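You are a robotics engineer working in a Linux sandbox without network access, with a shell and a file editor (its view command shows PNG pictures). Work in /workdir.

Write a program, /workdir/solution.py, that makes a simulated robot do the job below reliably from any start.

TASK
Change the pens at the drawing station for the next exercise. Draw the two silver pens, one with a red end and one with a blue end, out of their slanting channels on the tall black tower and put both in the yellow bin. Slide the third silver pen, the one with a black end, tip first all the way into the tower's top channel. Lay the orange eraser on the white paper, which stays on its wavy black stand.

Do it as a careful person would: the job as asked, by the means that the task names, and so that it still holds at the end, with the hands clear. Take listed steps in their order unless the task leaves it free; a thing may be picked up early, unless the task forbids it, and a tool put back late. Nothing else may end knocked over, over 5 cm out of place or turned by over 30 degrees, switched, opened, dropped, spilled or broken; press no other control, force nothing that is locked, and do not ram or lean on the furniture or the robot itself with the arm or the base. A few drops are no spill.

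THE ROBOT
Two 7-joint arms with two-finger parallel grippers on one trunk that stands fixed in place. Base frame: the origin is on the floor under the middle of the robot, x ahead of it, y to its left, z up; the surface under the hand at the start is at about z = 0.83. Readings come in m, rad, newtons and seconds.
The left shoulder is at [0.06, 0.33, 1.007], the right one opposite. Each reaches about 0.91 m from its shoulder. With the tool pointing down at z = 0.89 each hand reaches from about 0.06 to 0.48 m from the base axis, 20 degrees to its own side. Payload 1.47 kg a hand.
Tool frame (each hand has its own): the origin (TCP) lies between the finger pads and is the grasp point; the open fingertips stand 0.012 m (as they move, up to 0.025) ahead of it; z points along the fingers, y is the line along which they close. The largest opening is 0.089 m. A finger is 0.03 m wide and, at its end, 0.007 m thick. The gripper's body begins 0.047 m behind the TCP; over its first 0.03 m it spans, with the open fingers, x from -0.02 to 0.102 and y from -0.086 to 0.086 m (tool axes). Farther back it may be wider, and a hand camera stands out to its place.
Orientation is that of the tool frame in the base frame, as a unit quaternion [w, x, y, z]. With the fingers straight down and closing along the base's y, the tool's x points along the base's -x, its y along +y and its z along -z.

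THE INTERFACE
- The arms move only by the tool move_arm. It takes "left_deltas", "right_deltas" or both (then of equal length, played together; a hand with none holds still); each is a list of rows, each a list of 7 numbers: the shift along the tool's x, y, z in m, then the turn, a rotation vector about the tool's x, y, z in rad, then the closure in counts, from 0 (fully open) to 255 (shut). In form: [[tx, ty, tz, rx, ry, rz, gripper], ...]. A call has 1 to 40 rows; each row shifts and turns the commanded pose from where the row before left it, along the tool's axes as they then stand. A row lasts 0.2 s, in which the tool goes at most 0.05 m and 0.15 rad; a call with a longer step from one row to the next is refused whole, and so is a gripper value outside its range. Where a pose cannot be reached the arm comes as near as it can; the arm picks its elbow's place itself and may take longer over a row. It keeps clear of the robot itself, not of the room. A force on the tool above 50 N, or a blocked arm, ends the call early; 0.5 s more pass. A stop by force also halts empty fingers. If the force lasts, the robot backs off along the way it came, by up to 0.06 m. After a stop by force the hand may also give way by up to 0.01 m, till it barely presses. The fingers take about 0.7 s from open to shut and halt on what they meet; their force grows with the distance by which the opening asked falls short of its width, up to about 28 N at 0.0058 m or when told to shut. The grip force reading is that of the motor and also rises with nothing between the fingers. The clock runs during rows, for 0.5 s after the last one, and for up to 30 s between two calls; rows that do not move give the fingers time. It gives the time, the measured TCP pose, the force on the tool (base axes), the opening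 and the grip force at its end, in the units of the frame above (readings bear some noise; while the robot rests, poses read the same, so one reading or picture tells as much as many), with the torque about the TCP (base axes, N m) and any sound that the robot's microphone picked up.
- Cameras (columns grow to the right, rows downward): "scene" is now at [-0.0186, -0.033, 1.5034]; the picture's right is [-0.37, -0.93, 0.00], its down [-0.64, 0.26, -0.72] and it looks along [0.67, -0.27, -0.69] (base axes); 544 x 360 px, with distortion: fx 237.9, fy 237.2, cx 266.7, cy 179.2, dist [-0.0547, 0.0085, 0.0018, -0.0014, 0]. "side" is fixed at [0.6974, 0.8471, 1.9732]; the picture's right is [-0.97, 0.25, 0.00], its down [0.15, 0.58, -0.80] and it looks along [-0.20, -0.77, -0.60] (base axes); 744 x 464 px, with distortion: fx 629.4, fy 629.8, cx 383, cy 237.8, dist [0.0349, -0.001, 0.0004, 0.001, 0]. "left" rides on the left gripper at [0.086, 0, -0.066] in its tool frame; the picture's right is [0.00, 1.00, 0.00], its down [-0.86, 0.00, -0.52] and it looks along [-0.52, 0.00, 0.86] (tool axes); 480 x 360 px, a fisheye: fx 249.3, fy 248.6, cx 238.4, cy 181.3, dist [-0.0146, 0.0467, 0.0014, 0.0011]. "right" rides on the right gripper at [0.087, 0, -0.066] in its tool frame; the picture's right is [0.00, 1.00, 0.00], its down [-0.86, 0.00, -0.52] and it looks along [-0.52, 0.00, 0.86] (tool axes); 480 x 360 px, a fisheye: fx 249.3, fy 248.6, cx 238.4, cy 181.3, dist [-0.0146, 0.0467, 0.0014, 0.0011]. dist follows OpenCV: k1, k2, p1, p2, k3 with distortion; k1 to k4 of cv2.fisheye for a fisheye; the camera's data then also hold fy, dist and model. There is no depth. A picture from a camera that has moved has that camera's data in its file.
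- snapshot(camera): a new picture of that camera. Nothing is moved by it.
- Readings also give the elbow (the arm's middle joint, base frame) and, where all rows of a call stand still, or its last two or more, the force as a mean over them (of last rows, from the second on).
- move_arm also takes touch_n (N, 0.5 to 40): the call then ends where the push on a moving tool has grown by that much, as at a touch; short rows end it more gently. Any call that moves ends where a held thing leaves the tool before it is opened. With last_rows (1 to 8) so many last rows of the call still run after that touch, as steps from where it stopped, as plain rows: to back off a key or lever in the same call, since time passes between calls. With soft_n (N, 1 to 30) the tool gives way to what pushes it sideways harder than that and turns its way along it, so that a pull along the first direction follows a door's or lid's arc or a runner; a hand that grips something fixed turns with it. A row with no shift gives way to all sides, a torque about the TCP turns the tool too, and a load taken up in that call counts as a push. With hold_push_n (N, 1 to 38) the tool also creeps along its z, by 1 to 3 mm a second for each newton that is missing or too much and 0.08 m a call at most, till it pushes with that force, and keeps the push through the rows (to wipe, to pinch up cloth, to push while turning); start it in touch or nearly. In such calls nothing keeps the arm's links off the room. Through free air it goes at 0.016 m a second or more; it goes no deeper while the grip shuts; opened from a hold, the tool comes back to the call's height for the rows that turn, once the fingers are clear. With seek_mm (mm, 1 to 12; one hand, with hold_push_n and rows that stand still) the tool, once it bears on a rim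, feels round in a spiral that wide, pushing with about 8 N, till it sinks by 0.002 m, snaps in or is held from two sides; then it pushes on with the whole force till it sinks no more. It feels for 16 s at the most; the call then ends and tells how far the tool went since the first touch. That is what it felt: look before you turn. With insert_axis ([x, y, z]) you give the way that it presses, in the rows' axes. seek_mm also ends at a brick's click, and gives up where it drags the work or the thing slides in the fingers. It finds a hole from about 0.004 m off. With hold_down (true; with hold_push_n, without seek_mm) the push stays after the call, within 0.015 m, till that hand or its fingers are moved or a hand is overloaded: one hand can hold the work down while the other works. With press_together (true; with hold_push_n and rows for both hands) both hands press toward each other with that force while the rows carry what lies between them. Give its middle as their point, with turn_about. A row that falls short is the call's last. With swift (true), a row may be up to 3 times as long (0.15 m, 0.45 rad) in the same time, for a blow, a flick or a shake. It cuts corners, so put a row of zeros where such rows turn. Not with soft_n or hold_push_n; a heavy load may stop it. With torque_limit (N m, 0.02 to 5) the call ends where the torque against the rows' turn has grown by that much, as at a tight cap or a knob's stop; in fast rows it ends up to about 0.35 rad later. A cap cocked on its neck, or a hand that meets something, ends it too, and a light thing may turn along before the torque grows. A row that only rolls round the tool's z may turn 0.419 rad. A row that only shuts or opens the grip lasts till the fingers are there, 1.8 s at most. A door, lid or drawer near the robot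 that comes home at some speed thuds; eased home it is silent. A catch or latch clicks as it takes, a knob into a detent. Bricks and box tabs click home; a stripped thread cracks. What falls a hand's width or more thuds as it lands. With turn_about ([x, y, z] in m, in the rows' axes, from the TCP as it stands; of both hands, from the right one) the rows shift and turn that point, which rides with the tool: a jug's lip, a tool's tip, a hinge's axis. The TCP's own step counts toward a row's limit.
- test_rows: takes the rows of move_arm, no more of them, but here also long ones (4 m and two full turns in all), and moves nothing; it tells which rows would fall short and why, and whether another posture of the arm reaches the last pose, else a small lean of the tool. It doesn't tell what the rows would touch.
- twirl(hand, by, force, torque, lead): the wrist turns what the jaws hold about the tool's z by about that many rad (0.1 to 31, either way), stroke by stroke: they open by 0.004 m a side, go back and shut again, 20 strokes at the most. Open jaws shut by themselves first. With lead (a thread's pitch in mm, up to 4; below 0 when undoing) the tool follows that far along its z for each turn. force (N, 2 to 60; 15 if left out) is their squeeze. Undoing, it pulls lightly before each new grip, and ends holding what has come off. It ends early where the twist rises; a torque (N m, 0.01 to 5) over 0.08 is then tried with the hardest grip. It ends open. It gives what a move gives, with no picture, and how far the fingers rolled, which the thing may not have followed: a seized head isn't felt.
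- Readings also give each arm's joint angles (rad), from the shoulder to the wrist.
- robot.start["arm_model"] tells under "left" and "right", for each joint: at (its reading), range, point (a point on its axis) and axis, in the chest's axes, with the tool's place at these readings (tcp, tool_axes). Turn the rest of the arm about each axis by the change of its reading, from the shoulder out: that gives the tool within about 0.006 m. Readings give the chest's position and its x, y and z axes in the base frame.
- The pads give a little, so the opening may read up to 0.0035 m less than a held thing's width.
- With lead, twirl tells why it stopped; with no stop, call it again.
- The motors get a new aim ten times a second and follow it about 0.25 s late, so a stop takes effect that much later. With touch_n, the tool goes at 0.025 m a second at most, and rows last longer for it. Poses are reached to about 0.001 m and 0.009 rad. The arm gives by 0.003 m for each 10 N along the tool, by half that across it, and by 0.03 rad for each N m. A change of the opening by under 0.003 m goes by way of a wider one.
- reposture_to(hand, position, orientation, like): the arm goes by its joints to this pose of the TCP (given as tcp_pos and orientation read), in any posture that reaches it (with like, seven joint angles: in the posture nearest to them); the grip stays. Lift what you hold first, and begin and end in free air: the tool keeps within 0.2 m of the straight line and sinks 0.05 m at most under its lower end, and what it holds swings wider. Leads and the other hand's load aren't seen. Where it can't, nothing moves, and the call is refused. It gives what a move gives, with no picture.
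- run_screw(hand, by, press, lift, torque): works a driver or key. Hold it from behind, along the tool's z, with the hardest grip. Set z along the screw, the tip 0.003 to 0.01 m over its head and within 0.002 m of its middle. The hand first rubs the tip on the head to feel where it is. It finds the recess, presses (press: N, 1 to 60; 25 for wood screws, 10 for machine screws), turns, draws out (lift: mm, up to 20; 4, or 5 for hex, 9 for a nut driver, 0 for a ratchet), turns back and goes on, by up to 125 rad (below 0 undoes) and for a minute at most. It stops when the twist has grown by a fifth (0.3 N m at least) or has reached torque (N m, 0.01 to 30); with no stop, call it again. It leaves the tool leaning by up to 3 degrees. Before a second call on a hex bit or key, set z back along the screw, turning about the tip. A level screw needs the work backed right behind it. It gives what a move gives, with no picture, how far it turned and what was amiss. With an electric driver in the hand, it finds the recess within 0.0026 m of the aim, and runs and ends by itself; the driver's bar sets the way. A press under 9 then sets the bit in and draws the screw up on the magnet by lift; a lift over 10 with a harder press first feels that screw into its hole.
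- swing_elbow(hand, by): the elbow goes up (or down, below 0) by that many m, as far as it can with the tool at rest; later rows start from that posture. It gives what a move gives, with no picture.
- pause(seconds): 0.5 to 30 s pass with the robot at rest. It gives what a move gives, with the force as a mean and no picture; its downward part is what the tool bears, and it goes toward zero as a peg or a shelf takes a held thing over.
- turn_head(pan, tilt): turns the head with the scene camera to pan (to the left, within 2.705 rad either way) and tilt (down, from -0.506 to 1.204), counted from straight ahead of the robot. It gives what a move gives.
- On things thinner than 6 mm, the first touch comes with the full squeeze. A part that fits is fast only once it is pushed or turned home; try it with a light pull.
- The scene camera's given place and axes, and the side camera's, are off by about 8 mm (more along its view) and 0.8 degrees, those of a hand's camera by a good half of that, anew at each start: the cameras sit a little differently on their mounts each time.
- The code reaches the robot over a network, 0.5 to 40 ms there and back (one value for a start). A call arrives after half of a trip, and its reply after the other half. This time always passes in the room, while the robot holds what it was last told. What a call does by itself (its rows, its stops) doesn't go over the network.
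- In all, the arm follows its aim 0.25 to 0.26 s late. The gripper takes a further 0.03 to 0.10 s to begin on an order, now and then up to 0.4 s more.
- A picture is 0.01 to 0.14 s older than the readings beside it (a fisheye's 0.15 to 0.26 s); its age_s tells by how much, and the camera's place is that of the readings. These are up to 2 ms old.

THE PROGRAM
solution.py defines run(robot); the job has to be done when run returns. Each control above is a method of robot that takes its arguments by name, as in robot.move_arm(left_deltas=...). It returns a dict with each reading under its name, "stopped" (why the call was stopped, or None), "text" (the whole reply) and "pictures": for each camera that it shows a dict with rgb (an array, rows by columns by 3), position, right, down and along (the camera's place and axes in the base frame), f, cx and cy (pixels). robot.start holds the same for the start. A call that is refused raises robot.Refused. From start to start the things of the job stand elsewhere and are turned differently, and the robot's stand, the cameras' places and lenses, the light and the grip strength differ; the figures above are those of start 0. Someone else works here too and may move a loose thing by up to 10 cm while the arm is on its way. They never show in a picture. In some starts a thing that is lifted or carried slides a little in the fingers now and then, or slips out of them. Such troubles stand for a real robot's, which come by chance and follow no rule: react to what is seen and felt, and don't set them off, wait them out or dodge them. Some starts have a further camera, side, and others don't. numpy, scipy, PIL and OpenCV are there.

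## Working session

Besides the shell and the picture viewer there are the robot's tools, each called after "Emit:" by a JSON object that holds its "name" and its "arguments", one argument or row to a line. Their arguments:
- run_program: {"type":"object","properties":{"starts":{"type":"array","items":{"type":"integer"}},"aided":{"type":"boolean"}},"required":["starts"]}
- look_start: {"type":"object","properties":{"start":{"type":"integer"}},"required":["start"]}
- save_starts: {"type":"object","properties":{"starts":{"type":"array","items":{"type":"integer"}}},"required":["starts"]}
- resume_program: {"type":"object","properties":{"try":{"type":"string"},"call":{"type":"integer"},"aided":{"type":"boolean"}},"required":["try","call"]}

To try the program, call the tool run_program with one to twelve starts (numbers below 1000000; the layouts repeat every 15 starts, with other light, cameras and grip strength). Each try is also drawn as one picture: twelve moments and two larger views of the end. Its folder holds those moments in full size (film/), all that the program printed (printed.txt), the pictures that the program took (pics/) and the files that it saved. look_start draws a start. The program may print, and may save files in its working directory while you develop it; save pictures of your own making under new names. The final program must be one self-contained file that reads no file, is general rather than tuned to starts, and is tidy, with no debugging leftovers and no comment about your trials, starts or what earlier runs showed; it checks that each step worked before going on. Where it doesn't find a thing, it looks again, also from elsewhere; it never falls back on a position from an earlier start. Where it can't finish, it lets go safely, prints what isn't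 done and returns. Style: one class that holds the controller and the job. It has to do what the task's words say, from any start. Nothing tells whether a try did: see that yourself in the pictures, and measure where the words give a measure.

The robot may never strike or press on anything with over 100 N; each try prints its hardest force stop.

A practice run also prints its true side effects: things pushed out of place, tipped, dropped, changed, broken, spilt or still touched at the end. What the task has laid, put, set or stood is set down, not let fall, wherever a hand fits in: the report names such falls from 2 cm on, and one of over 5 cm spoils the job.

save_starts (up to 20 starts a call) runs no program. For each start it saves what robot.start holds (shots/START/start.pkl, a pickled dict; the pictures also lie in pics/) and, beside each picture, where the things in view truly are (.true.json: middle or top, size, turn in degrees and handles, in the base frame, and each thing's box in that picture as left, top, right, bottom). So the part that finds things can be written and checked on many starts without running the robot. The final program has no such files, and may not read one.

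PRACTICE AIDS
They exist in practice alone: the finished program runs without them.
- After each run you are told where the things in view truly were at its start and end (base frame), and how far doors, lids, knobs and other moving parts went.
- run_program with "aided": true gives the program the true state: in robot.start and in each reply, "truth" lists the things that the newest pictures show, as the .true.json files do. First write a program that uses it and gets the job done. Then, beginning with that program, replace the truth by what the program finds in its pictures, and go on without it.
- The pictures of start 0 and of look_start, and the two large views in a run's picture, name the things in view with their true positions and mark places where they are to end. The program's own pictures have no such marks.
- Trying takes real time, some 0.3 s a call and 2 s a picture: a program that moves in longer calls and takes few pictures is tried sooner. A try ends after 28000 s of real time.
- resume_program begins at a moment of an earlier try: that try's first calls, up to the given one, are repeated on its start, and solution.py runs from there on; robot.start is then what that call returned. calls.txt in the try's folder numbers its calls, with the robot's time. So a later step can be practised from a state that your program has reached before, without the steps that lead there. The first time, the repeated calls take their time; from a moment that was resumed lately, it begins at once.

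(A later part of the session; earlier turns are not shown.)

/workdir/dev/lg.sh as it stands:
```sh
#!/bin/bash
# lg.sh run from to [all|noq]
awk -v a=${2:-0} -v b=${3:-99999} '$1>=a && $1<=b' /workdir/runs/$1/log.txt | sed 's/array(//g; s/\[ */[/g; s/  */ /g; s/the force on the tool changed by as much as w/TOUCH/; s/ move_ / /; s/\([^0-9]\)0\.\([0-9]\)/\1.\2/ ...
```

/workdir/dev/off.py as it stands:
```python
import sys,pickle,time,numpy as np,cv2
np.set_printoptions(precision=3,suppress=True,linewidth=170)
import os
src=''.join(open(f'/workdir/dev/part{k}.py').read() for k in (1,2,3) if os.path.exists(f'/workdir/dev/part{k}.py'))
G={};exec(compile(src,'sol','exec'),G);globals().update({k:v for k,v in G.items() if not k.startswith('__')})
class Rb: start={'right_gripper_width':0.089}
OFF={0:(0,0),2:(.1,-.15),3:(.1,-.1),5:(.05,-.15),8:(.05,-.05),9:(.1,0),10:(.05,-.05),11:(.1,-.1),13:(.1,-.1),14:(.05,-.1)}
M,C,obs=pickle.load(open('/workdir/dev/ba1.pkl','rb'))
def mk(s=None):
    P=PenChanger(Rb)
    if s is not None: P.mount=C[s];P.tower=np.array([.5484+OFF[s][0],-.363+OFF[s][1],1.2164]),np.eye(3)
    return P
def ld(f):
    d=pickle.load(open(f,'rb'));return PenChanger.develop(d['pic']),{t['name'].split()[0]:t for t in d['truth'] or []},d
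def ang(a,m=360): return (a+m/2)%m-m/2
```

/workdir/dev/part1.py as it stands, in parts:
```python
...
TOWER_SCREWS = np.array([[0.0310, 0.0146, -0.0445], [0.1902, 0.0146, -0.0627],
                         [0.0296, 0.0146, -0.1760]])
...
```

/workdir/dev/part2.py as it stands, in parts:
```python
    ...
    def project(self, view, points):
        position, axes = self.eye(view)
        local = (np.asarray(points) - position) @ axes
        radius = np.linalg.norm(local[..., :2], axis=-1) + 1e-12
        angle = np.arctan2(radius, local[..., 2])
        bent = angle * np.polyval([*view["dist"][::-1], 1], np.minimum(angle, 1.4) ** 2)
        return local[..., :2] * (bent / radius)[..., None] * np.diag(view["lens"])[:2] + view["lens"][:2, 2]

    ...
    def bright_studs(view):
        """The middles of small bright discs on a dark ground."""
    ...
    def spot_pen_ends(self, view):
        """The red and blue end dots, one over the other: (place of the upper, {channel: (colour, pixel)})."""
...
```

Emit:
{"name": "run_program", "arguments": {
  "starts": [104,105,106,107,108,109,110,111,112,113,114,115],
  "aided": true
}}

```text
start 104: the program ran to its end; ended at 333 s after 209 calls; force stops 0; side effects: none; picture: runs/027_start104/film.png
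truly, at the start (base frame, m): red plotting pen middle [0.675, -0.465, 1.187], turned -29.0 degrees; parts bin middle [0.389, -0.455, 0.892], turned 157.0 degrees; blue plotting pen middle [0.677, -0.462, 1.129], turned 35.0 degrees; black plotting pen middle [0.4, -0.212, 0.839], turned 90.0 degrees; top pen channel top [0.741, -0.463, 1.162], turned 0.0 degrees; eraser middle [0.509, -0.254, 0.836], turned 160.0 degrees; white paper middle [0.663, -0.11, 0.969]; aluminium cube middle [0.439, 0.289, 0.85], turned 89.0 degrees; aluminium cube middle [0.481, 0.289, 0.85], turned 89.0 degrees; aluminium cube middle [0.439, 0.247, 0.85], turned 91.0 degrees; aluminium cube middle [0.481, 0.247, 0.85], turned 91.0 degrees; aluminium cube middle [0.523, 0.289, 0.85], turned 91.0 degrees; aluminium cube middle [0.523, 0.247, 0.85], turned 90.0 degrees; aluminium cube middle [0.439, 0.205, 0.85], turned 90.0 degrees; aluminium cube middle [0.481, 0.205, 0.85], turned 89.0 degrees; silver cube tray middle [0.481, 0.247, 0.835], turned 90.0 degrees
truly, at the end (base frame, m): red plotting pen middle [0.405, -0.478, 0.843], turned 157.0 degrees; parts bin middle [0.389, -0.455, 0.892], turned 157.0 degrees; blue plotting pen middle [0.362, -0.459, 0.843], turned 155.0 degrees; black plotting pen middle [0.677, -0.464, 1.187], turned 83.0 degrees; top pen channel top [0.741, -0.463, 1.162], turned 0.0 degrees; eraser middle [0.644, -0.123, 0.97], turned 20.0 degrees; white paper middle [0.663, -0.109, 0.969]; reference pin middle [0.714, -0.265, 1.459], slid to 0.0 (shut 0.0, open 0.035); aluminium cube middle [0.439, 0.289, 0.85], turned 89.0 degrees; aluminium cube middle [0.481, 0.289, 0.85], turned 89.0 degrees; aluminium cube middle [0.439, 0.247, 0.85], turned 91.0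 degrees; aluminium cube middle [0.481, 0.247, 0.85], turned 91.0 degrees; aluminium cube middle [0.523, 0.289, 0.85], turned 91.0 degrees; aluminium cube middle [0.523, 0.247, 0.85], turned 90.0 degrees; aluminium cube middle [0.439, 0.205, 0.85], turned 90.0 degrees; aluminium cube middle [0.481, 0.205, 0.85], turned 89.0 degrees
truly, parts that move: reference pin slides from 0 (shut) to 35 (open) mm: 0 at the start, 0 to 0 on the way, 0 at the end
Setback: the fingers did not get the eraser as planned
Setback: the eraser slipped out of the fingers
The job is done.

start 105: the program ran to its end; ended at 1087 s after 641 calls; force stops 0; side effects: none; picture: runs/027_start105/film.png
truly, at the start (base frame, m): red plotting pen middle [0.625, -0.365, 1.187], turned -29.0 degrees; parts bin middle [0.296, -0.487, 0.892], turned 87.0 degrees; blue plotting pen middle [0.627, -0.362, 1.129], turned 35.0 degrees; black plotting pen middle [0.35, -0.112, 0.839], turned 90.0 degrees; top pen channel top [0.691, -0.363, 1.162], turned 0.0 degrees; eraser middle [0.279, 0.008, 0.836], turned 97.0 degrees; white paper middle [0.613, -0.01, 0.969]; aluminium cube middle [0.389, 0.347, 0.85], turned 91.0 degrees; aluminium cube middle [0.389, 0.305, 0.85], turned 90.0 degrees; aluminium cube middle [0.389, 0.389, 0.85], turned 89.0 degrees; aluminium cube middle [0.431, 0.347, 0.85], turned 91.0 degrees; aluminium cube middle [0.431, 0.305, 0.85], turned 89.0 degrees; aluminium cube middle [0.431, 0.389, 0.85], turned 89.0 degrees; aluminium cube middle [0.473, 0.347, 0.85], turned 90.0 degrees; aluminium cube middle [0.473, 0.305, 0.85], turned 89.0 degrees; silver cube tray middle [0.431, 0.347, 0.835], turned 90.0 degrees
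truly, at the end (base frame, m): red plotting pen middle [0.628, -0.366, 1.186], turned -65.0 degrees; parts bin middle [0.296, -0.487, 0.892], turned 87.0 degrees; blue plotting pen middle [0.63, -0.363, 1.128], turned -22.0 degrees; black plotting pen middle [0.35, -0.112, 0.839], turned 90.0 degrees; top pen channel top [0.691, -0.363, 1.162], turned 0.0 degrees; eraser middle [0.279, 0.008, 0.836], turned 97.0 degrees; white paper middle [0.613, -0.01, 0.969]; aluminium cube middle [0.389, 0.347, 0.85], turned 91.0 degrees; aluminium cube middle [0.389, 0.305, 0.85], turned 90.0 degrees; aluminium cube middle [0.389, 0.389, 0.85], turned 89.0 degrees; aluminium cube middle [0.431, 0.347, 0.85], turned 91.0 degrees; aluminium cube middle [0.431, 0.305, 0.85], turned 89.0 degrees; aluminium cube middle [0.431, 0.389, 0.85], turned 89.0 degrees; aluminium cube middle [0.473, 0.347, 0.85], turned 90.0 degrees; aluminium cube middle [0.473, 0.305, 0.85], turned 89.0 degrees; silver cube tray middle [0.431, 0.347, 0.835], turned 90.0 degrees
truly, parts that move: reference pin slides from 0 (shut) to 35 (open) mm: 0 at the start, 0 to 0 on the way, 0 at the end
Setback: the red pen did not come out with the fingers
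Setback: the red pen did not come out with the fingers
Setback: the red pen did not come out with the fingers
Setback: the red pen did not come out with the fingers
Setback: the red pen did not come out with the fingers
Setback: the red pen did not come out with the fingers
Setback: the red pen did not come out with the fingers
Setback: the red pen did not come out with the fingers
Setback: the red pen did not come out with the fingers
Setback: the blue pen did not come out with the fingers
Setback: the blue pen did not come out with the fingers
Setback: the blue pen did not come out with the fingers
Setback: the blue pen did not come out with the fingers
Setback: the blue pen did not come out with the fingers
Setback: the blue pen did not come out with the fingers
Setback: the blue pen did not come out with the fingers
Setback: the blue pen did not come out with the fingers
Setback: the blue pen did not come out with the fingers
Setback: the top channel is not free
Setback: the top channel is not free
Setback: the top channel is not free
Setback: the top channel is not free
Setback: the top channel is not free
Setback: the top channel is not free
Setback: the top channel is not free
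Setback: the top channel is not free
Setback: the top channel is not free
Setback: the fingers did not get the eraser as planned
Setback: the fingers did not get the eraser as planned
Setback: the fingers did not get the eraser as planned
Setback: the fingers did not get the eraser as planned
Setback: the fingers did not get the eraser as planned
Setback: the fingers did not get the eraser as planned
Setback: the fingers did not get the eraser as planned
Setback: the fingers did not get the eraser as planned
Setback: the fingers did not get the eraser as planned
Not done: the red pen is not in the bin; the blue pen is not in the bin; the black pen is not all the way in the top channel; the eraser is not on the paper

start 106: the program ran to its end; ended at 247 s after 138 calls; force stops 0; side effects: none; picture: runs/027_start106/film.png
truly, at the start (base frame, m): red plotting pen middle [0.675, -0.415, 1.187], turned -29.0 degrees; parts bin middle [0.378, -0.479, 0.892], turned 134.0 degrees; blue plotting pen middle [0.677, -0.412, 1.129], turned 35.0 degrees; black plotting pen middle [0.4, -0.162, 0.839], turned 90.0 degrees; top pen channel top [0.741, -0.413, 1.162], turned 0.0 degrees; eraser middle [0.312, -0.216, 0.836], turned -43.0 degrees; white paper middle [0.663, -0.06, 0.969]; aluminium cube middle [0.439, 0.339, 0.85], turned 89.0 degrees; aluminium cube middle [0.439, 0.297, 0.85], turned 91.0 degrees; aluminium cube middle [0.481, 0.339, 0.85], turned 89.0 degrees; aluminium cube middle [0.481, 0.297, 0.85], turned 91.0 degrees; aluminium cube middle [0.439, 0.255, 0.85], turned 90.0 degrees; aluminium cube middle [0.481, 0.255, 0.85], turned 89.0 degrees; aluminium cube middle [0.523, 0.339, 0.85], turned 91.0 degrees; aluminium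 cube middle [0.523, 0.297, 0.85], turned 90.0 degrees; aluminium cube middle [0.523, 0.255, 0.85], turned 89.0 degrees
truly, at the end (base frame, m): red plotting pen middle [0.384, -0.503, 0.843], turned 132.0 degrees; parts bin middle [0.378, -0.479, 0.892], turned 134.0 degrees; blue plotting pen middle [0.354, -0.472, 0.843], turned 134.0 degrees; black plotting pen middle [0.677, -0.412, 1.186], turned 97.0 degrees; top pen channel top [0.741, -0.413, 1.162], turned 0.0 degrees; eraser middle [0.65, -0.069, 0.97], turned 83.0 degrees; white paper middle [0.663, -0.059, 0.969]; reference pin middle [0.714, -0.215, 1.459], slid to 0.0 (shut 0.0, open 0.035); aluminium cube middle [0.439, 0.339, 0.85], turned 89.0 degrees; aluminium cube middle [0.439, 0.297, 0.85], turned 91.0 degrees; aluminium cube middle [0.481, 0.339, 0.85], turned 89.0 degrees; aluminium cube middle [0.481, 0.297, 0.85], turned 91.0 degrees; aluminium cube middle [0.439, 0.255, 0.85], turned 90.0 degrees; aluminium cube middle [0.481, 0.255, 0.85], turned 89.0 degrees; aluminium cube middle [0.523, 0.339, 0.85], turned 91.0 degrees; aluminium cube middle [0.523, 0.297, 0.85], turned 90.0 degrees
truly, parts that move: reference pin slides from 0 (shut) to 35 (open) mm: 0 at the start, 0 to 0 on the way, 0 at the end
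The job is done.

start 107: the program ran to its end; ended at 212 s after 125 calls; force stops 0; side effects: none; picture: runs/027_start107/film.png
truly, at the start (base frame, m): red plotting pen middle [0.725, -0.515, 1.187], turned -29.0 degrees; parts bin middle [0.495, -0.486, 0.892], turned -57.0 degrees; blue plotting pen middle [0.727, -0.512, 1.129], turned 35.0 degrees; black plotting pen middle [0.45, -0.262, 0.839], turned 90.0 degrees; top pen channel top [0.791, -0.513, 1.162], turned 0.0 degrees; eraser middle [0.558, -0.156, 0.836], turned -134.0 degrees; white paper middle [0.713, -0.16, 0.969]; aluminium cube middle [0.489, 0.239, 0.85], turned 89.0 degrees; aluminium cube middle [0.489, 0.197, 0.85], turned 91.0 degrees; aluminium cube middle [0.531, 0.239, 0.85], turned 89.0 degrees; aluminium cube middle [0.489, 0.155, 0.85], turned 90.0 degrees
truly, at the end (base frame, m): red plotting pen middle [0.491, -0.461, 0.843], turned -59.0 degrees; parts bin middle [0.496, -0.487, 0.892], turned -57.0 degrees; blue plotting pen middle [0.516, -0.496, 0.843], turned -59.0 degrees; black plotting pen middle [0.728, -0.513, 1.186], turned 103.0 degrees; top pen channel top [0.791, -0.513, 1.162], turned 0.0 degrees; eraser middle [0.679, -0.165, 0.969], turned 136.0 degrees; white paper middle [0.712, -0.16, 0.969]; reference pin middle [0.764, -0.315, 1.459], slid to 0.0 (shut 0.0, open 0.035); aluminium cube middle [0.489, 0.239, 0.85], turned 89.0 degrees; aluminium cube middle [0.489, 0.197, 0.85], turned 91.0 degrees; aluminium cube middle [0.531, 0.239, 0.85], turned 89.0 degrees; aluminium cube middle [0.489, 0.155, 0.85], turned 90.0 degrees
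truly, parts that move: reference pin slides from 0 (shut) to 35 (open) mm: 0 at the start, 0 to 0 on the way, 0 at the end
The job is done.

start 108: the program ran to its end; ended at 254 s after 156 calls; force stops 0; side effects: none; picture: runs/027_start108/film.png
truly, at the start (base frame, m): red plotting pen middle [0.725, -0.465, 1.187], turned -29.0 degrees; parts bin middle [0.53, -0.462, 0.892], turned -16.0 degrees; blue plotting pen middle [0.727, -0.462, 1.129], turned 35.0 degrees; black plotting pen middle [0.45, -0.212, 0.839], turned 90.0 degrees; top pen channel top [0.791, -0.463, 1.162], turned 0.0 degrees; eraser middle [0.434, -0.072, 0.836], turned -174.0 degrees; white paper middle [0.713, -0.11, 0.969]; aluminium cube middle [0.489, 0.289, 0.85], turned 89.0 degrees; aluminium cube middle [0.489, 0.247, 0.85], turned 91.0 degrees; aluminium cube middle [0.531, 0.289, 0.85], turned 89.0 degrees; aluminium cube middle [0.531, 0.247, 0.85], turned 91.0 degrees; aluminium cube middle [0.489, 0.205, 0.85], turned 90.0 degrees; aluminium cube middle [0.573, 0.289, 0.85], turned 91.0 degrees; aluminium cube middle [0.531, 0.205, 0.85], turned 89.0 degrees; aluminium cube middle [0.573, 0.247, 0.85], turned 90.0 degrees; silver cube tray middle [0.531, 0.247, 0.835], turned 90.0 degrees
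truly, at the end (base frame, m): red plotting pen middle [0.513, -0.444, 0.843], turned -16.0 degrees; parts bin middle [0.53, -0.462, 0.892], turned -16.0 degrees; blue plotting pen middle [0.556, -0.455, 0.843], turned -16.0 degrees; black plotting pen middle [0.728, -0.464, 1.186], turned 64.0 degrees; top pen channel top [0.791, -0.463, 1.162], turned 0.0 degrees; eraser middle [0.677, -0.127, 0.97], turned -163.0 degrees; white paper middle [0.713, -0.107, 0.968]; reference pin middle [0.764, -0.265, 1.459], slid to 0.0 (shut 0.0, open 0.035); aluminium cube middle [0.489, 0.289, 0.85], turned 89.0 degrees; aluminium cube middle [0.489, 0.247, 0.85], turned 91.0 degrees; aluminium cube middle [0.531, 0.289, 0.85], turned 89.0 degrees; aluminium cube middle [0.531, 0.247, 0.85], turned 91.0 degrees; aluminium cube middle [0.489, 0.205, 0.85], turned 90.0 degrees; aluminium cube middle [0.573, 0.289, 0.85], turned 91.0 degrees; aluminium cube middle [0.531, 0.205, 0.85], turned 89.0 degrees; aluminium cube middle [0.573, 0.247, 0.85], turned 90.0 degrees
truly, parts that move: reference pin slides from 0 (shut) to 35 (open) mm: 0 at the start, 0 to 0 on the way, 0 at the end
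Setback: the black pen slipped out of the fingers
The job is done.

start 109: the program ran to its end; ended at 294 s after 174 calls; force stops 0; side effects: none; picture: runs/027_start109/film.png
truly, at the start (base frame, m): red plotting pen middle [0.675, -0.465, 1.187], turned -29.0 degrees; parts bin middle [0.416, -0.498, 0.892], turned 104.0 degrees; blue plotting pen middle [0.677, -0.462, 1.129], turned 35.0 degrees; black plotting pen middle [0.4, -0.212, 0.839], turned 90.0 degrees; top pen channel top [0.741, -0.463, 1.162], turned 0.0 degrees; eraser middle [0.317, -0.104, 0.836], turned 115.0 degrees; white paper middle [0.663, -0.11, 0.969]; aluminium cube middle [0.439, 0.289, 0.85], turned 89.0 degrees; aluminium cube middle [0.439, 0.247, 0.85], turned 91.0 degrees; aluminium cube middle [0.481, 0.289, 0.85], turned 89.0 degrees; aluminium cube middle [0.439, 0.205, 0.85], turned 90.0 degrees; aluminium cube middle [0.481, 0.247, 0.85], turned 91.0 degrees; aluminium cube middle [0.481, 0.205, 0.85], turned 89.0 degrees; aluminium cube middle [0.523, 0.289, 0.85], turned 91.0 degrees; silver cube tray middle [0.481, 0.247, 0.835], turned 90.0 degrees; aluminium cube middle [0.523, 0.247, 0.85], turned 90.0 degrees
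truly, at the end (base frame, m): red plotting pen middle [0.404, -0.522, 0.843], turned 104.0 degrees; parts bin middle [0.416, -0.498, 0.892], turned 104.0 degrees; blue plotting pen middle [0.394, -0.48, 0.843], turned 106.0 degrees; black plotting pen middle [0.678, -0.463, 1.186], turned 87.0 degrees; top pen channel top [0.741, -0.463, 1.162], turned 0.0 degrees; eraser middle [0.647, -0.121, 0.97], turned 19.0 degrees; white paper middle [0.663, -0.108, 0.968]; reference pin middle [0.714, -0.265, 1.459], slid to 0.0 (shut 0.0, open 0.035); aluminium cube middle [0.439, 0.289, 0.85], turned 89.0 degrees; aluminium cube middle [0.439, 0.247, 0.85], turned 91.0 degrees; aluminium cube middle [0.481, 0.289, 0.85], turned 89.0 degrees; aluminium cube middle [0.439, 0.205, 0.85], turned 90.0 degrees; aluminium cube middle [0.481, 0.247, 0.85], turned 91.0 degrees; aluminium cube middle [0.481, 0.205, 0.85], turned 89.0 degrees; aluminium cube middle [0.523, 0.289, 0.85], turned 91.0 degrees; silver cube tray middle [0.481, 0.247, 0.835], turned 90.0 degrees
truly, parts that move: reference pin slides from 0 (shut) to 35 (open) mm: 0 at the start, 0 to 0 on the way, 0 at the end
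Setback: the eraser slipped out of the fingers
The job is done.

start 110: the program ran to its end; ended at 279 s after 158 calls; force stops 0; side effects: none; picture: runs/027_start110/film.png
truly, at the start (base frame, m): red plotting pen middle [0.675, -0.515, 1.187], turned -29.0 degrees; parts bin middle [0.489, -0.614, 0.892], turned 88.0 degrees; blue plotting pen middle [0.677, -0.512, 1.129], turned 35.0 degrees; black plotting pen middle [0.4, -0.262, 0.839], turned 90.0 degrees; top pen channel top [0.741, -0.514, 1.162], turned 0.0 degrees; eraser middle [0.451, -0.343, 0.836], turned 121.0 degrees; white paper middle [0.663, -0.16, 0.969]; aluminium cube middle [0.439, 0.239, 0.85], turned 89.0 degrees; aluminium cube middle [0.439, 0.197, 0.85], turned 91.0 degrees; aluminium cube middle [0.481, 0.239, 0.85], turned 89.0 degrees; aluminium cube middle [0.481, 0.197, 0.85], turned 91.0 degrees; aluminium cube middle [0.439, 0.155, 0.85], turned 90.0 degrees; aluminium cube middle [0.523, 0.239, 0.85], turned 91.0 degrees; silver cube tray middle [0.481, 0.197, 0.835], turned 90.0 degrees; aluminium cube middle [0.481, 0.155, 0.85], turned 89.0 degrees; aluminium cube middle [0.523, 0.197, 0.85], turned 90.0 degrees
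truly, at the end (base frame, m): red plotting pen middle [0.471, -0.635, 0.843], turned 87.0 degrees; parts bin middle [0.489, -0.614, 0.892], turned 88.0 degrees; blue plotting pen middle [0.475, -0.592, 0.843], turned 88.0 degrees; black plotting pen middle [0.677, -0.513, 1.186], turned 98.0 degrees; top pen channel top [0.741, -0.514, 1.162], turned 0.0 degrees; eraser middle [0.643, -0.171, 0.97], turned -14.0 degrees; white paper middle [0.663, -0.16, 0.969]; reference pin middle [0.714, -0.315, 1.459], slid to 0.0 (shut 0.0, open 0.035); aluminium cube middle [0.439, 0.239, 0.85], turned 89.0 degrees; aluminium cube middle [0.439, 0.197, 0.85], turned 91.0 degrees; aluminium cube middle [0.481, 0.239, 0.85], turned 89.0 degrees; aluminium cube middle [0.481, 0.197, 0.85], turned 91.0 degrees; aluminium cube middle [0.439, 0.155, 0.85], turned 90.0 degrees; aluminium cube middle [0.523, 0.239, 0.85], turned 91.0 degrees; silver cube tray middle [0.481, 0.197, 0.835], turned 90.0 degrees; aluminium cube middle [0.481, 0.155, 0.85], turned 89.0 degrees
truly, parts that move: reference pin slides from 0 (shut) to 35 (open) mm: 0 at the start, 0 to 0 on the way, 0 at the end
The job is done.

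start 111: the program ran to its end; ended at 401 s after 279 calls; force stops 0; side effects: none; picture: runs/027_start111/film.png
truly, at the start (base frame, m): red plotting pen middle [0.725, -0.465, 1.187], turned -29.0 degrees; parts bin middle [0.447, -0.514, 0.892], turned 98.0 degrees; blue plotting pen middle [0.727, -0.462, 1.129], turned 35.0 degrees; black plotting pen middle [0.45, -0.212, 0.839], turned 90.0 degrees; top pen channel top [0.791, -0.463, 1.162], turned 0.0 degrees; eraser middle [0.385, -0.088, 0.836], turned 41.0 degrees; white paper middle [0.713, -0.11, 0.969]; aluminium cube middle [0.489, 0.289, 0.85], turned 89.0 degrees; aluminium cube middle [0.489, 0.247, 0.85], turned 91.0 degrees; aluminium cube middle [0.489, 0.205, 0.85], turned 90.0 degrees; aluminium cube middle [0.531, 0.289, 0.85], turned 89.0 degrees; aluminium cube middle [0.531, 0.247, 0.85], turned 91.0 degrees; aluminium cube middle [0.531, 0.205, 0.85], turned 89.0 degrees
truly, at the end (base frame, m): red plotting pen middle [0.435, -0.539, 0.843], turned 97.0 degrees; parts bin middle [0.447, -0.514, 0.892], turned 98.0 degrees; blue plotting pen middle [0.429, -0.495, 0.843], turned 99.0 degrees; black plotting pen middle [0.728, -0.463, 1.186], turned 116.0 degrees; top pen channel top [0.791, -0.463, 1.162], turned 0.0 degrees; eraser middle [0.697, -0.121, 0.97], turned 18.0 degrees; white paper middle [0.713, -0.108, 0.968]; reference pin middle [0.764, -0.265, 1.459], slid to 0.0 (shut 0.0, open 0.035); aluminium cube middle [0.489, 0.289, 0.85], turned 89.0 degrees; aluminium cube middle [0.489, 0.247, 0.85], turned 91.0 degrees; aluminium cube middle [0.489, 0.205, 0.85], turned 90.0 degrees; aluminium cube middle [0.531, 0.289, 0.85], turned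 89.0 degrees; aluminium cube middle [0.531, 0.247, 0.85], turned 91.0 degrees; aluminium cube middle [0.531, 0.205, 0.85], turned 89.0 degrees
truly, parts that move: reference pin slides from 0 (shut) to 35 (open) mm: 0 at the start, 0 to 0 on the way, 0 at the end
Setback: the black pen is not all the way in the channel
Setback: the black pen is not all the way in the channel
Setback: the black pen is not all the way in the channel
Setback: the black pen is not all the way in the channel
Setback: the black pen is not all the way in the channel
Setback: the black pen is not all the way in the channel
Setback: the black pen is not all the way in the channel
Setback: the black pen is not all the way in the channel
Setback: the black pen is not all the way in the channel
Not done: the black pen is not all the way in the top channel

start 112: the program ran to its end; ended at 275 s after 162 calls; force stops 0; side effects: none; picture: runs/027_start112/film.png
truly, at the start (base frame, m): red plotting pen middle [0.725, -0.465, 1.187], turned -29.0 degrees; parts bin middle [0.422, -0.564, 0.892], turned 100.0 degrees; blue plotting pen middle [0.727, -0.462, 1.129], turned 35.0 degrees; black plotting pen middle [0.45, -0.212, 0.839], turned 90.0 degrees; top pen channel top [0.791, -0.463, 1.162], turned 0.0 degrees; eraser middle [0.371, -0.301, 0.836], turned -41.0 degrees; white paper middle [0.713, -0.11, 0.969]; aluminium cube middle [0.489, 0.289, 0.85], turned 89.0 degrees; aluminium cube middle [0.489, 0.247, 0.85], turned 91.0 degrees; aluminium cube middle [0.489, 0.205, 0.85], turned 90.0 degrees; aluminium cube middle [0.531, 0.289, 0.85], turned 89.0 degrees; aluminium cube middle [0.531, 0.247, 0.85], turned 91.0 degrees; aluminium cube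 middle [0.531, 0.205, 0.85], turned 89.0 degrees
truly, at the end (base frame, m): red plotting pen middle [0.41, -0.59, 0.843], turned 100.0 degrees; parts bin middle [0.422, -0.564, 0.892], turned 100.0 degrees; blue plotting pen middle [0.402, -0.547, 0.843], turned 101.0 degrees; black plotting pen middle [0.727, -0.462, 1.187], turned 97.0 degrees; top pen channel top [0.791, -0.463, 1.162], turned 0.0 degrees; eraser middle [0.692, -0.117, 0.969], turned 48.0 degrees; white paper middle [0.713, -0.11, 0.969]; reference pin middle [0.764, -0.265, 1.459], slid to 0.0 (shut 0.0, open 0.035); aluminium cube middle [0.489, 0.289, 0.85], turned 89.0 degrees; aluminium cube middle [0.489, 0.247, 0.85], turned 91.0 degrees; aluminium cube middle [0.489, 0.205, 0.85], turned 90.0 degrees; aluminium cube middle [0.531, 0.289, 0.85], turned 89.0 degrees; aluminium cube middle [0.531, 0.247, 0.85], turned 91.0 degrees; aluminium cube middle [0.531, 0.205, 0.85], turned 89.0 degrees
truly, parts that move: reference pin slides from 0 (shut) to 35 (open) mm: 0 at the start, 0 to 0 on the way, 0 at the end
Setback: the eraser slipped out of the fingers
The job is done.

start 113: the program ran to its end; ended at 307 s after 185 calls; force stops 0; side effects: none; picture: runs/027_start113/film.png
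truly, at the start (base frame, m): red plotting pen middle [0.675, -0.415, 1.187], turned -29.0 degrees; parts bin middle [0.432, -0.412, 0.892], turned 72.0 degrees; blue plotting pen middle [0.677, -0.412, 1.129], turned 35.0 degrees; black plotting pen middle [0.4, -0.162, 0.839], turned 90.0 degrees; top pen channel top [0.741, -0.413, 1.162], turned 0.0 degrees; eraser middle [0.482, -0.009, 0.836], turned -54.0 degrees; white paper middle [0.663, -0.06, 0.969]; aluminium cube middle [0.439, 0.339, 0.85], turned 89.0 degrees; aluminium cube middle [0.439, 0.297, 0.85], turned 91.0 degrees; aluminium cube middle [0.481, 0.339, 0.85], turned 89.0 degrees; aluminium cube middle [0.481, 0.297, 0.85], turned 91.0 degrees; aluminium cube middle [0.439, 0.255, 0.85], turned 90.0 degrees; aluminium cube middle [0.481, 0.255, 0.85], turned 89.0 degrees; aluminium cube middle [0.523, 0.339, 0.85], turned 91.0 degrees; aluminium cube middle [0.523, 0.297, 0.85], turned 90.0 degrees; aluminium cube middle [0.523, 0.255, 0.85], turned 89.0 degrees
truly, at the end (base frame, m): red plotting pen middle [0.399, -0.459, 0.843], turned 166.0 degrees; parts bin middle [0.432, -0.413, 0.892], turned 72.0 degrees; blue plotting pen middle [0.429, -0.386, 0.843], turned 70.0 degrees; black plotting pen middle [0.677, -0.412, 1.187], turned 97.0 degrees; top pen channel top [0.741, -0.413, 1.162], turned 0.0 degrees; eraser middle [0.643, -0.069, 0.97], turned 84.0 degrees; white paper middle [0.663, -0.058, 0.968]; reference pin middle [0.714, -0.215, 1.459], slid to 0.0 (shut 0.0, open 0.035); aluminium cube middle [0.439, 0.339, 0.85], turned 89.0 degrees; aluminium cube middle [0.439, 0.297, 0.85], turned 91.0 degrees; aluminium cube middle [0.481, 0.339, 0.85], turned 89.0 degrees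; aluminium cube middle [0.481, 0.297, 0.85], turned 91.0 degrees; aluminium cube middle [0.439, 0.255, 0.85], turned 90.0 degrees; aluminium cube middle [0.481, 0.255, 0.85], turned 89.0 degrees; aluminium cube middle [0.523, 0.339, 0.85], turned 91.0 degrees; aluminium cube middle [0.523, 0.297, 0.85], turned 90.0 degrees
truly, parts that move: reference pin slides from 0 (shut) to 35 (open) mm: 0 at the start, 0 to 0 on the way, 0 at the end
Setback: the red pen slipped out of the fingers
Setback: the black pen slipped out of the fingers
The job is done.

start 114: the program ran to its end; ended at 231 s after 129 calls; force stops 0; side effects: none; picture: runs/027_start114/film.png
truly, at the start (base frame, m): red plotting pen middle [0.725, -0.365, 1.187], turned -29.0 degrees; parts bin middle [0.502, -0.361, 0.892], turned -161.0 degrees; blue plotting pen middle [0.727, -0.362, 1.129], turned 35.0 degrees; black plotting pen middle [0.45, -0.112, 0.839], turned 90.0 degrees; top pen channel top [0.791, -0.363, 1.162], turned 0.0 degrees; eraser middle [0.374, -0.001, 0.836], turned -50.0 degrees; white paper middle [0.713, -0.01, 0.969]; aluminium cube middle [0.489, 0.347, 0.85], turned 91.0 degrees; aluminium cube middle [0.489, 0.305, 0.85], turned 90.0 degrees; aluminium cube middle [0.489, 0.389, 0.85], turned 89.0 degrees; aluminium cube middle [0.531, 0.347, 0.85], turned 91.0 degrees; aluminium cube middle [0.531, 0.305, 0.85], turned 89.0 degrees; aluminium cube middle [0.531, 0.389, 0.85], turned 89.0 degrees; silver cube tray middle [0.531, 0.347, 0.835], turned 90.0 degrees
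truly, at the end (base frame, m): red plotting pen middle [0.526, -0.368, 0.843], turned -162.0 degrees; parts bin middle [0.502, -0.361, 0.892], turned -161.0 degrees; blue plotting pen middle [0.485, -0.379, 0.843], turned -161.0 degrees; black plotting pen middle [0.728, -0.362, 1.186], turned 87.0 degrees; top pen channel top [0.791, -0.363, 1.162], turned 0.0 degrees; eraser middle [0.681, -0.03, 0.971], turned -155.0 degrees; white paper middle [0.713, -0.009, 0.969]; reference pin middle [0.764, -0.165, 1.459], slid to 0.0 (shut 0.0, open 0.035); aluminium cube middle [0.489, 0.347, 0.85], turned 91.0 degrees; aluminium cube middle [0.489, 0.305, 0.85], turned 90.0 degrees; aluminium cube middle [0.489, 0.389, 0.85], turned 89.0 degrees; aluminium cube middle [0.531, 0.347, 0.85], turned 91.0 degrees; aluminium cube middle [0.531, 0.305, 0.85], turned 89.0 degrees; aluminium cube middle [0.531, 0.389, 0.85], turned 89.0 degrees; silver cube tray middle [0.531, 0.347, 0.835], turned 90.0 degrees
truly, parts that move: reference pin slides from 0 (shut) to 35 (open) mm: 0 at the start, 0 to 0 on the way, 0 at the end
The job is done.

start 115: the program ran to its end; ended at 262 s after 152 calls; force stops 0; side effects: none; picture: runs/027_start115/film.png
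truly, at the start (base frame, m): red plotting pen middle [0.675, -0.415, 1.187], turned -29.0 degrees; parts bin middle [0.48, -0.477, 0.892], turned -1.0 degrees; blue plotting pen middle [0.677, -0.412, 1.129], turned 35.0 degrees; black plotting pen middle [0.4, -0.162, 0.839], turned 90.0 degrees; top pen channel top [0.741, -0.413, 1.162], turned 0.0 degrees; eraser middle [0.354, -0.301, 0.836], turned -159.0 degrees; white paper middle [0.663, -0.06, 0.969]; aluminium cube middle [0.439, 0.339, 0.85], turned 89.0 degrees; aluminium cube middle [0.439, 0.297, 0.85], turned 91.0 degrees; aluminium cube middle [0.439, 0.255, 0.85], turned 90.0 degrees; aluminium cube middle [0.481, 0.339, 0.85], turned 89.0 degrees; aluminium cube middle [0.481, 0.297, 0.85], turned 91.0 degrees; aluminium cube middle [0.481, 0.255, 0.85], turned 89.0 degrees; silver cube tray middle [0.481, 0.297, 0.835], turned 90.0 degrees; aluminium cube middle [0.523, 0.339, 0.85], turned 91.0 degrees; aluminium cube middle [0.523, 0.297, 0.85], turned 90.0 degrees
truly, at the end (base frame, m): red plotting pen middle [0.457, -0.463, 0.843], turned -1.0 degrees; parts bin middle [0.48, -0.477, 0.892], turned -1.0 degrees; blue plotting pen middle [0.5, -0.466, 0.843], turned 1.0 degrees; black plotting pen middle [0.678, -0.413, 1.186], turned 102.0 degrees; top pen channel top [0.741, -0.413, 1.162], turned 0.0 degrees; eraser middle [0.627, -0.082, 0.971], turned -157.0 degrees; white paper middle [0.663, -0.059, 0.969]; reference pin middle [0.714, -0.215, 1.459], slid to 0.0 (shut 0.0, open 0.035); aluminium cube middle [0.439, 0.339, 0.85], turned 89.0 degrees; aluminium cube middle [0.439, 0.297, 0.85], turned 91.0 degrees; aluminium cube middle [0.439, 0.255, 0.85], turned 90.0 degrees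; aluminium cube middle [0.481, 0.339, 0.85], turned 89.0 degrees; aluminium cube middle [0.481, 0.297, 0.85], turned 91.0 degrees; aluminium cube middle [0.481, 0.255, 0.85], turned 89.0 degrees; silver cube tray middle [0.481, 0.297, 0.835], turned 90.0 degrees; aluminium cube middle [0.523, 0.339, 0.85], turned 91.0 degrees
truly, parts that move: reference pin slides from 0 (shut) to 35 (open) mm: 0 at the start, 0 to 0 on the way, 0 at the end
Setback: the fingers did not get the black pen as planned
The job is done.
```

```bash
cd /workdir/dev; ./lg.sh 027_start105 0 75 noq | grep -v 'go_round>reach' | cut -c1-170; echo ......; ./lg.sh 027_start105 0 2000 noq | grep 'pick_up>grip' | head -3
```

```text
5.2 find_tower>reach [.33 -.299 1.353] F [-.6, -.2, -.7] w .0888 
7.9 find_tower>reach [.36 -.3 1.298] F [-.2, .3, .8] w .0888 
9.1 find_tower>reach>raise_elbow swing [.36 -.3 1.299] F [.4, -.6, .5] w .0888 
10.1 LOOK v001 find_tower 
11.6 find_tower>measure_tower>reach [.428 -.336 1.199] F [.7, .3, .9] w .0888 
12.5 measure_tower>reach>raise_elbow swing [.428 -.336 1.198] F [.5, .2, -.2] w .0888 
13.6 LOOK v002 measure_tower 
15.3 find_tower>measure_tower>reach [.474 -.267 1.175] F [1.0, .2, .3] w .0888 
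16.4 LOOK v003 measure_tower 
16.4 RET fit_tower .12408706462014152 
16.4 RET fit_tower .22671432567233296 
22.2 find_tower>measure_tower>reach [.517 -.286 1.193] F [.0, .2, -.6] w .0888 
23.0 measure_tower>reach>raise_elbow swing [.517 -.286 1.193] F [.2, -.2, -.1] w .0888 
24.0 LOOK v004 measure_tower 
24.0 RET fit_tower 2.282573196205931 
24.0 RET measure_tower False 
28.7 find_tower>reach [.339 -.419 1.298] F [.3, .4, .2] w .0888 
29.7 find_tower>reach>raise_elbow swing [.339 -.419 1.298] F [-.6, -.8, .9] w .0888 
30.7 LOOK v005 find_tower 
32.1 find_tower>measure_tower>reach [.411 -.335 1.21 ] F [1.1, .0, .1] w .0888 
33.2 measure_tower>reach>raise_elbow swing [.41 -.335 1.211] F [.3, .3, .1] w .0888 
34.2 LOOK v006 measure_tower 
35.8 find_tower>measure_tower>reach [.461 -.256 1.188] F [.4, .4, .2] w .0888 
37.2 measure_tower>reach>raise_elbow swing [.46 -.257 1.187] F [.4, -.4, .2] w .0888 
38.2 LOOK v007 measure_tower 
38.2 RET fit_tower 3.2681693097190703 
38.2 RET measure_tower False 
40.2 find_tower>reach [.36 -.18 1.299] F [-.4, .3, -.2] w .0888 
41.0 find_tower>reach>raise_elbow swing [.36 -.181 1.298] F [-.4, .1, .3] w .0888 
42.0 LOOK v008 find_tower 
43.6 find_tower>measure_tower>reach [.407 -.31 1.184] F [.3, .3, .0] w .0888 
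44.6 measure_tower>reach>raise_elbow swing [.407 -.311 1.184] F [.4, .5, -.2] w .0888 
45.7 LOOK v009 measure_tower 
47.3 find_tower>measure_tower>reach [.447 -.246 1.165] F [.7, .4, -.6] w .0888 
48.3 LOOK v010 measure_tower 
48.3 RET fit_tower .0992585282694165 
48.3 RET fit_tower .1834664751341677 
54.3 find_tower>measure_tower>reach [.495 -.273 1.183] F [.3, -.2, -.2] w .0888 
55.3 LOOK v011 measure_tower 
55.3 RET fit_tower 1.6337456500399554 
55.3 RET measure_tower True 
55.3 RET find_tower None 
55.3 TOWER [542.5 -370.2 1202.8] -.38 [7.809 2.707 -1.139 -1.875 -2.07 14.681]
60.1 LOOK v012 find 
60.1 SPOT paper ([.615, -.023, .956]), 4) ([.613, -.01, .969], None, None)
60.1 SPOT black pen ([.345, -.117, .825]), 89) ([.35, -.112, .839], 90.0, 89)
60.1 SPOT eraser ([.278, -.007, .822]), 98) ([.279, .008, .836], 97.0, 0)
65.6 LOOK v013 find 
65.6 SPOT bin ([.286, -.494, .816]), -4) ([.296, -.487, .892], 87.0, 0)
65.6 RET survey None 
70.5 LOOK v014 find 
70.5 SPOT bin ([.283, -.492, .816]), -4) ([.296, -.487, .892], 87.0, 0)
72.8 clear_pen>draw_out>grip [.23 -.474 1.125] F [1.0, .4, .4] w .0339 
......
817.8 lay_eraser>pick_up>grip [.288 -.014 .855] F [.2, .6, 1.2] w .0442 
850.7 lay_eraser>pick_up>grip [.288 -.013 .854] F [-.4, .5, .1] w .0437 
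883.9 lay_eraser>pick_up>grip [.289 -.013 .855] F [.1, -.9, .1] w .0439 
```

```bash
cd /workdir/dev; grep TOWER ../runs/027_start111/log.txt; ./lg.sh 027_start111 0 2000 noq | grep -A22 -m1 'slide_in>leave_channel' | cut -c1-170
```

```text
25.5 TOWER [ 648.  -463.4 1217. ] 0.2 [-4.148 -1.044  5.263 -6.329  4.427  3.738]
182.4 slide_in>leave_channel>grip [.648 -.449 1.22 ] F [.1, .2, .2] w .0395 
183.5 slide_in>leave_channel>back_away [.648 -.39 1.221] F [-.4, -.5, -.4] w .0395 
184.5 load_pen>push_home>grip [.648 -.389 1.221] F [-.5, -.8, .0] w .0072 
185.8 travel>go_round>reach [.525 -.405 1.247] F [.7, .0, .0] w .0072 
188.4 load_pen>push_home [.527 -.459 1.248] F [.1, -1.3, .3] w .0072 
193.9 load_pen>push_home [.637 -.457 1.222] F [.2, .1, .9] w .0072 stopped in row 3 (right hand): the force on t 
194.9 load_pen>push_home [.627 -.455 1.224] F [-.2, 1.1, .5] w .0072 
196.0 load_pen>push_home>back_away [.625 -.385 1.226] F [.7, -.5, .8] w .0072 
196.0 RET push_home True 
196.8 travel>go_round>reach [.606 -.394 1.232] F [-.4, .5, .5] w .0072 
197.6 go_round>reach>raise_elbow swing [.606 -.394 1.233] F [-.2, .6, .6] w .0072 
198.6 LOOK v016 is_seen_home 
199.6 travel>go_round>reach [.626 -.383 1.246] F [.6, -.2, -.3] w .0072 
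200.4 go_round>reach>raise_elbow swing [.627 -.383 1.245] F [.1, .1, .8] w .0072 
201.4 LOOK v017 is_seen_home 
202.5 travel>go_round>reach [.584 -.405 1.22 ] F [-.5, .0, .6] w .0072 
203.6 LOOK v018 is_seen_home 
203.6 RET is_seen_home False 
203.6 FAIL load_pen the black pen is not all the way in the channel
204.4 load_pen>push_home>grip [.584 -.405 1.22 ] F [.3, .1, .7] w .0072 
205.5 travel>go_round>reach [.525 -.404 1.248] F [.0, .3, .0] w .0072 
208.2 load_pen>push_home [.527 -.459 1.246] F [.2, -.2, .1] w .0072 
213.6 load_pen>push_home [.636 -.454 1.218] F [-1.4, .9, .7] w .0072 stopped in row 3 (right hand): the force on t 
```

```bash
cd /workdir/dev; cat > ot18.py <<'E'
from off import *
from PIL import Image,ImageDraw
run=sys.argv[1]; ids=sys.argv[2:]
o=Image.new('RGB',(3*600,450*((len(ids)+2)//3)))
for i,k in enumerate(ids):
    v,t,d=ld(f'/workdir/runs/{run}/v{int(k):03d}.pkl'); P=mk(); P.table=0.83
    im=Image.fromarray(d['pic']['rgb']).resize((600,450),Image.LANCZOS); D=ImageDraw.Draw(im); s=1.25
    def c(p,col,r=9): D.ellipse([(p[0]+.5)*s-r,(p[1]+.5)*s-r,(p[0]+.5)*s+r,(p[1]+.5)*s+r],outline=col)
    for p in P.bright_studs(v): c(p,'lime',12)
    e=P.spot_pen_ends(v)
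    if e:
        for ch,(col,p) in e[1].items(): c(p,'cyan',14)
    ch=[x for x in d['truth'] if x['name'].startswith('top')]
    T=np.array([.5484,-.363,1.2164])+np.r_[OFFS,0] if 'OFFS' in globals() else np.array([.5484,-.363,1.2164])
    for p in P.project(v,T+TOWER_SCREWS): c(p,'magenta',4)
    D.text((4,4),k,fill='yellow'); o.paste(im,(600*(i%3),450*(i//3)))
o.save('/workdir/pics/t105.png')
E
python3 ot18.py 027_start105 2 3 4 9 10 11
```

```text
(no output)
```

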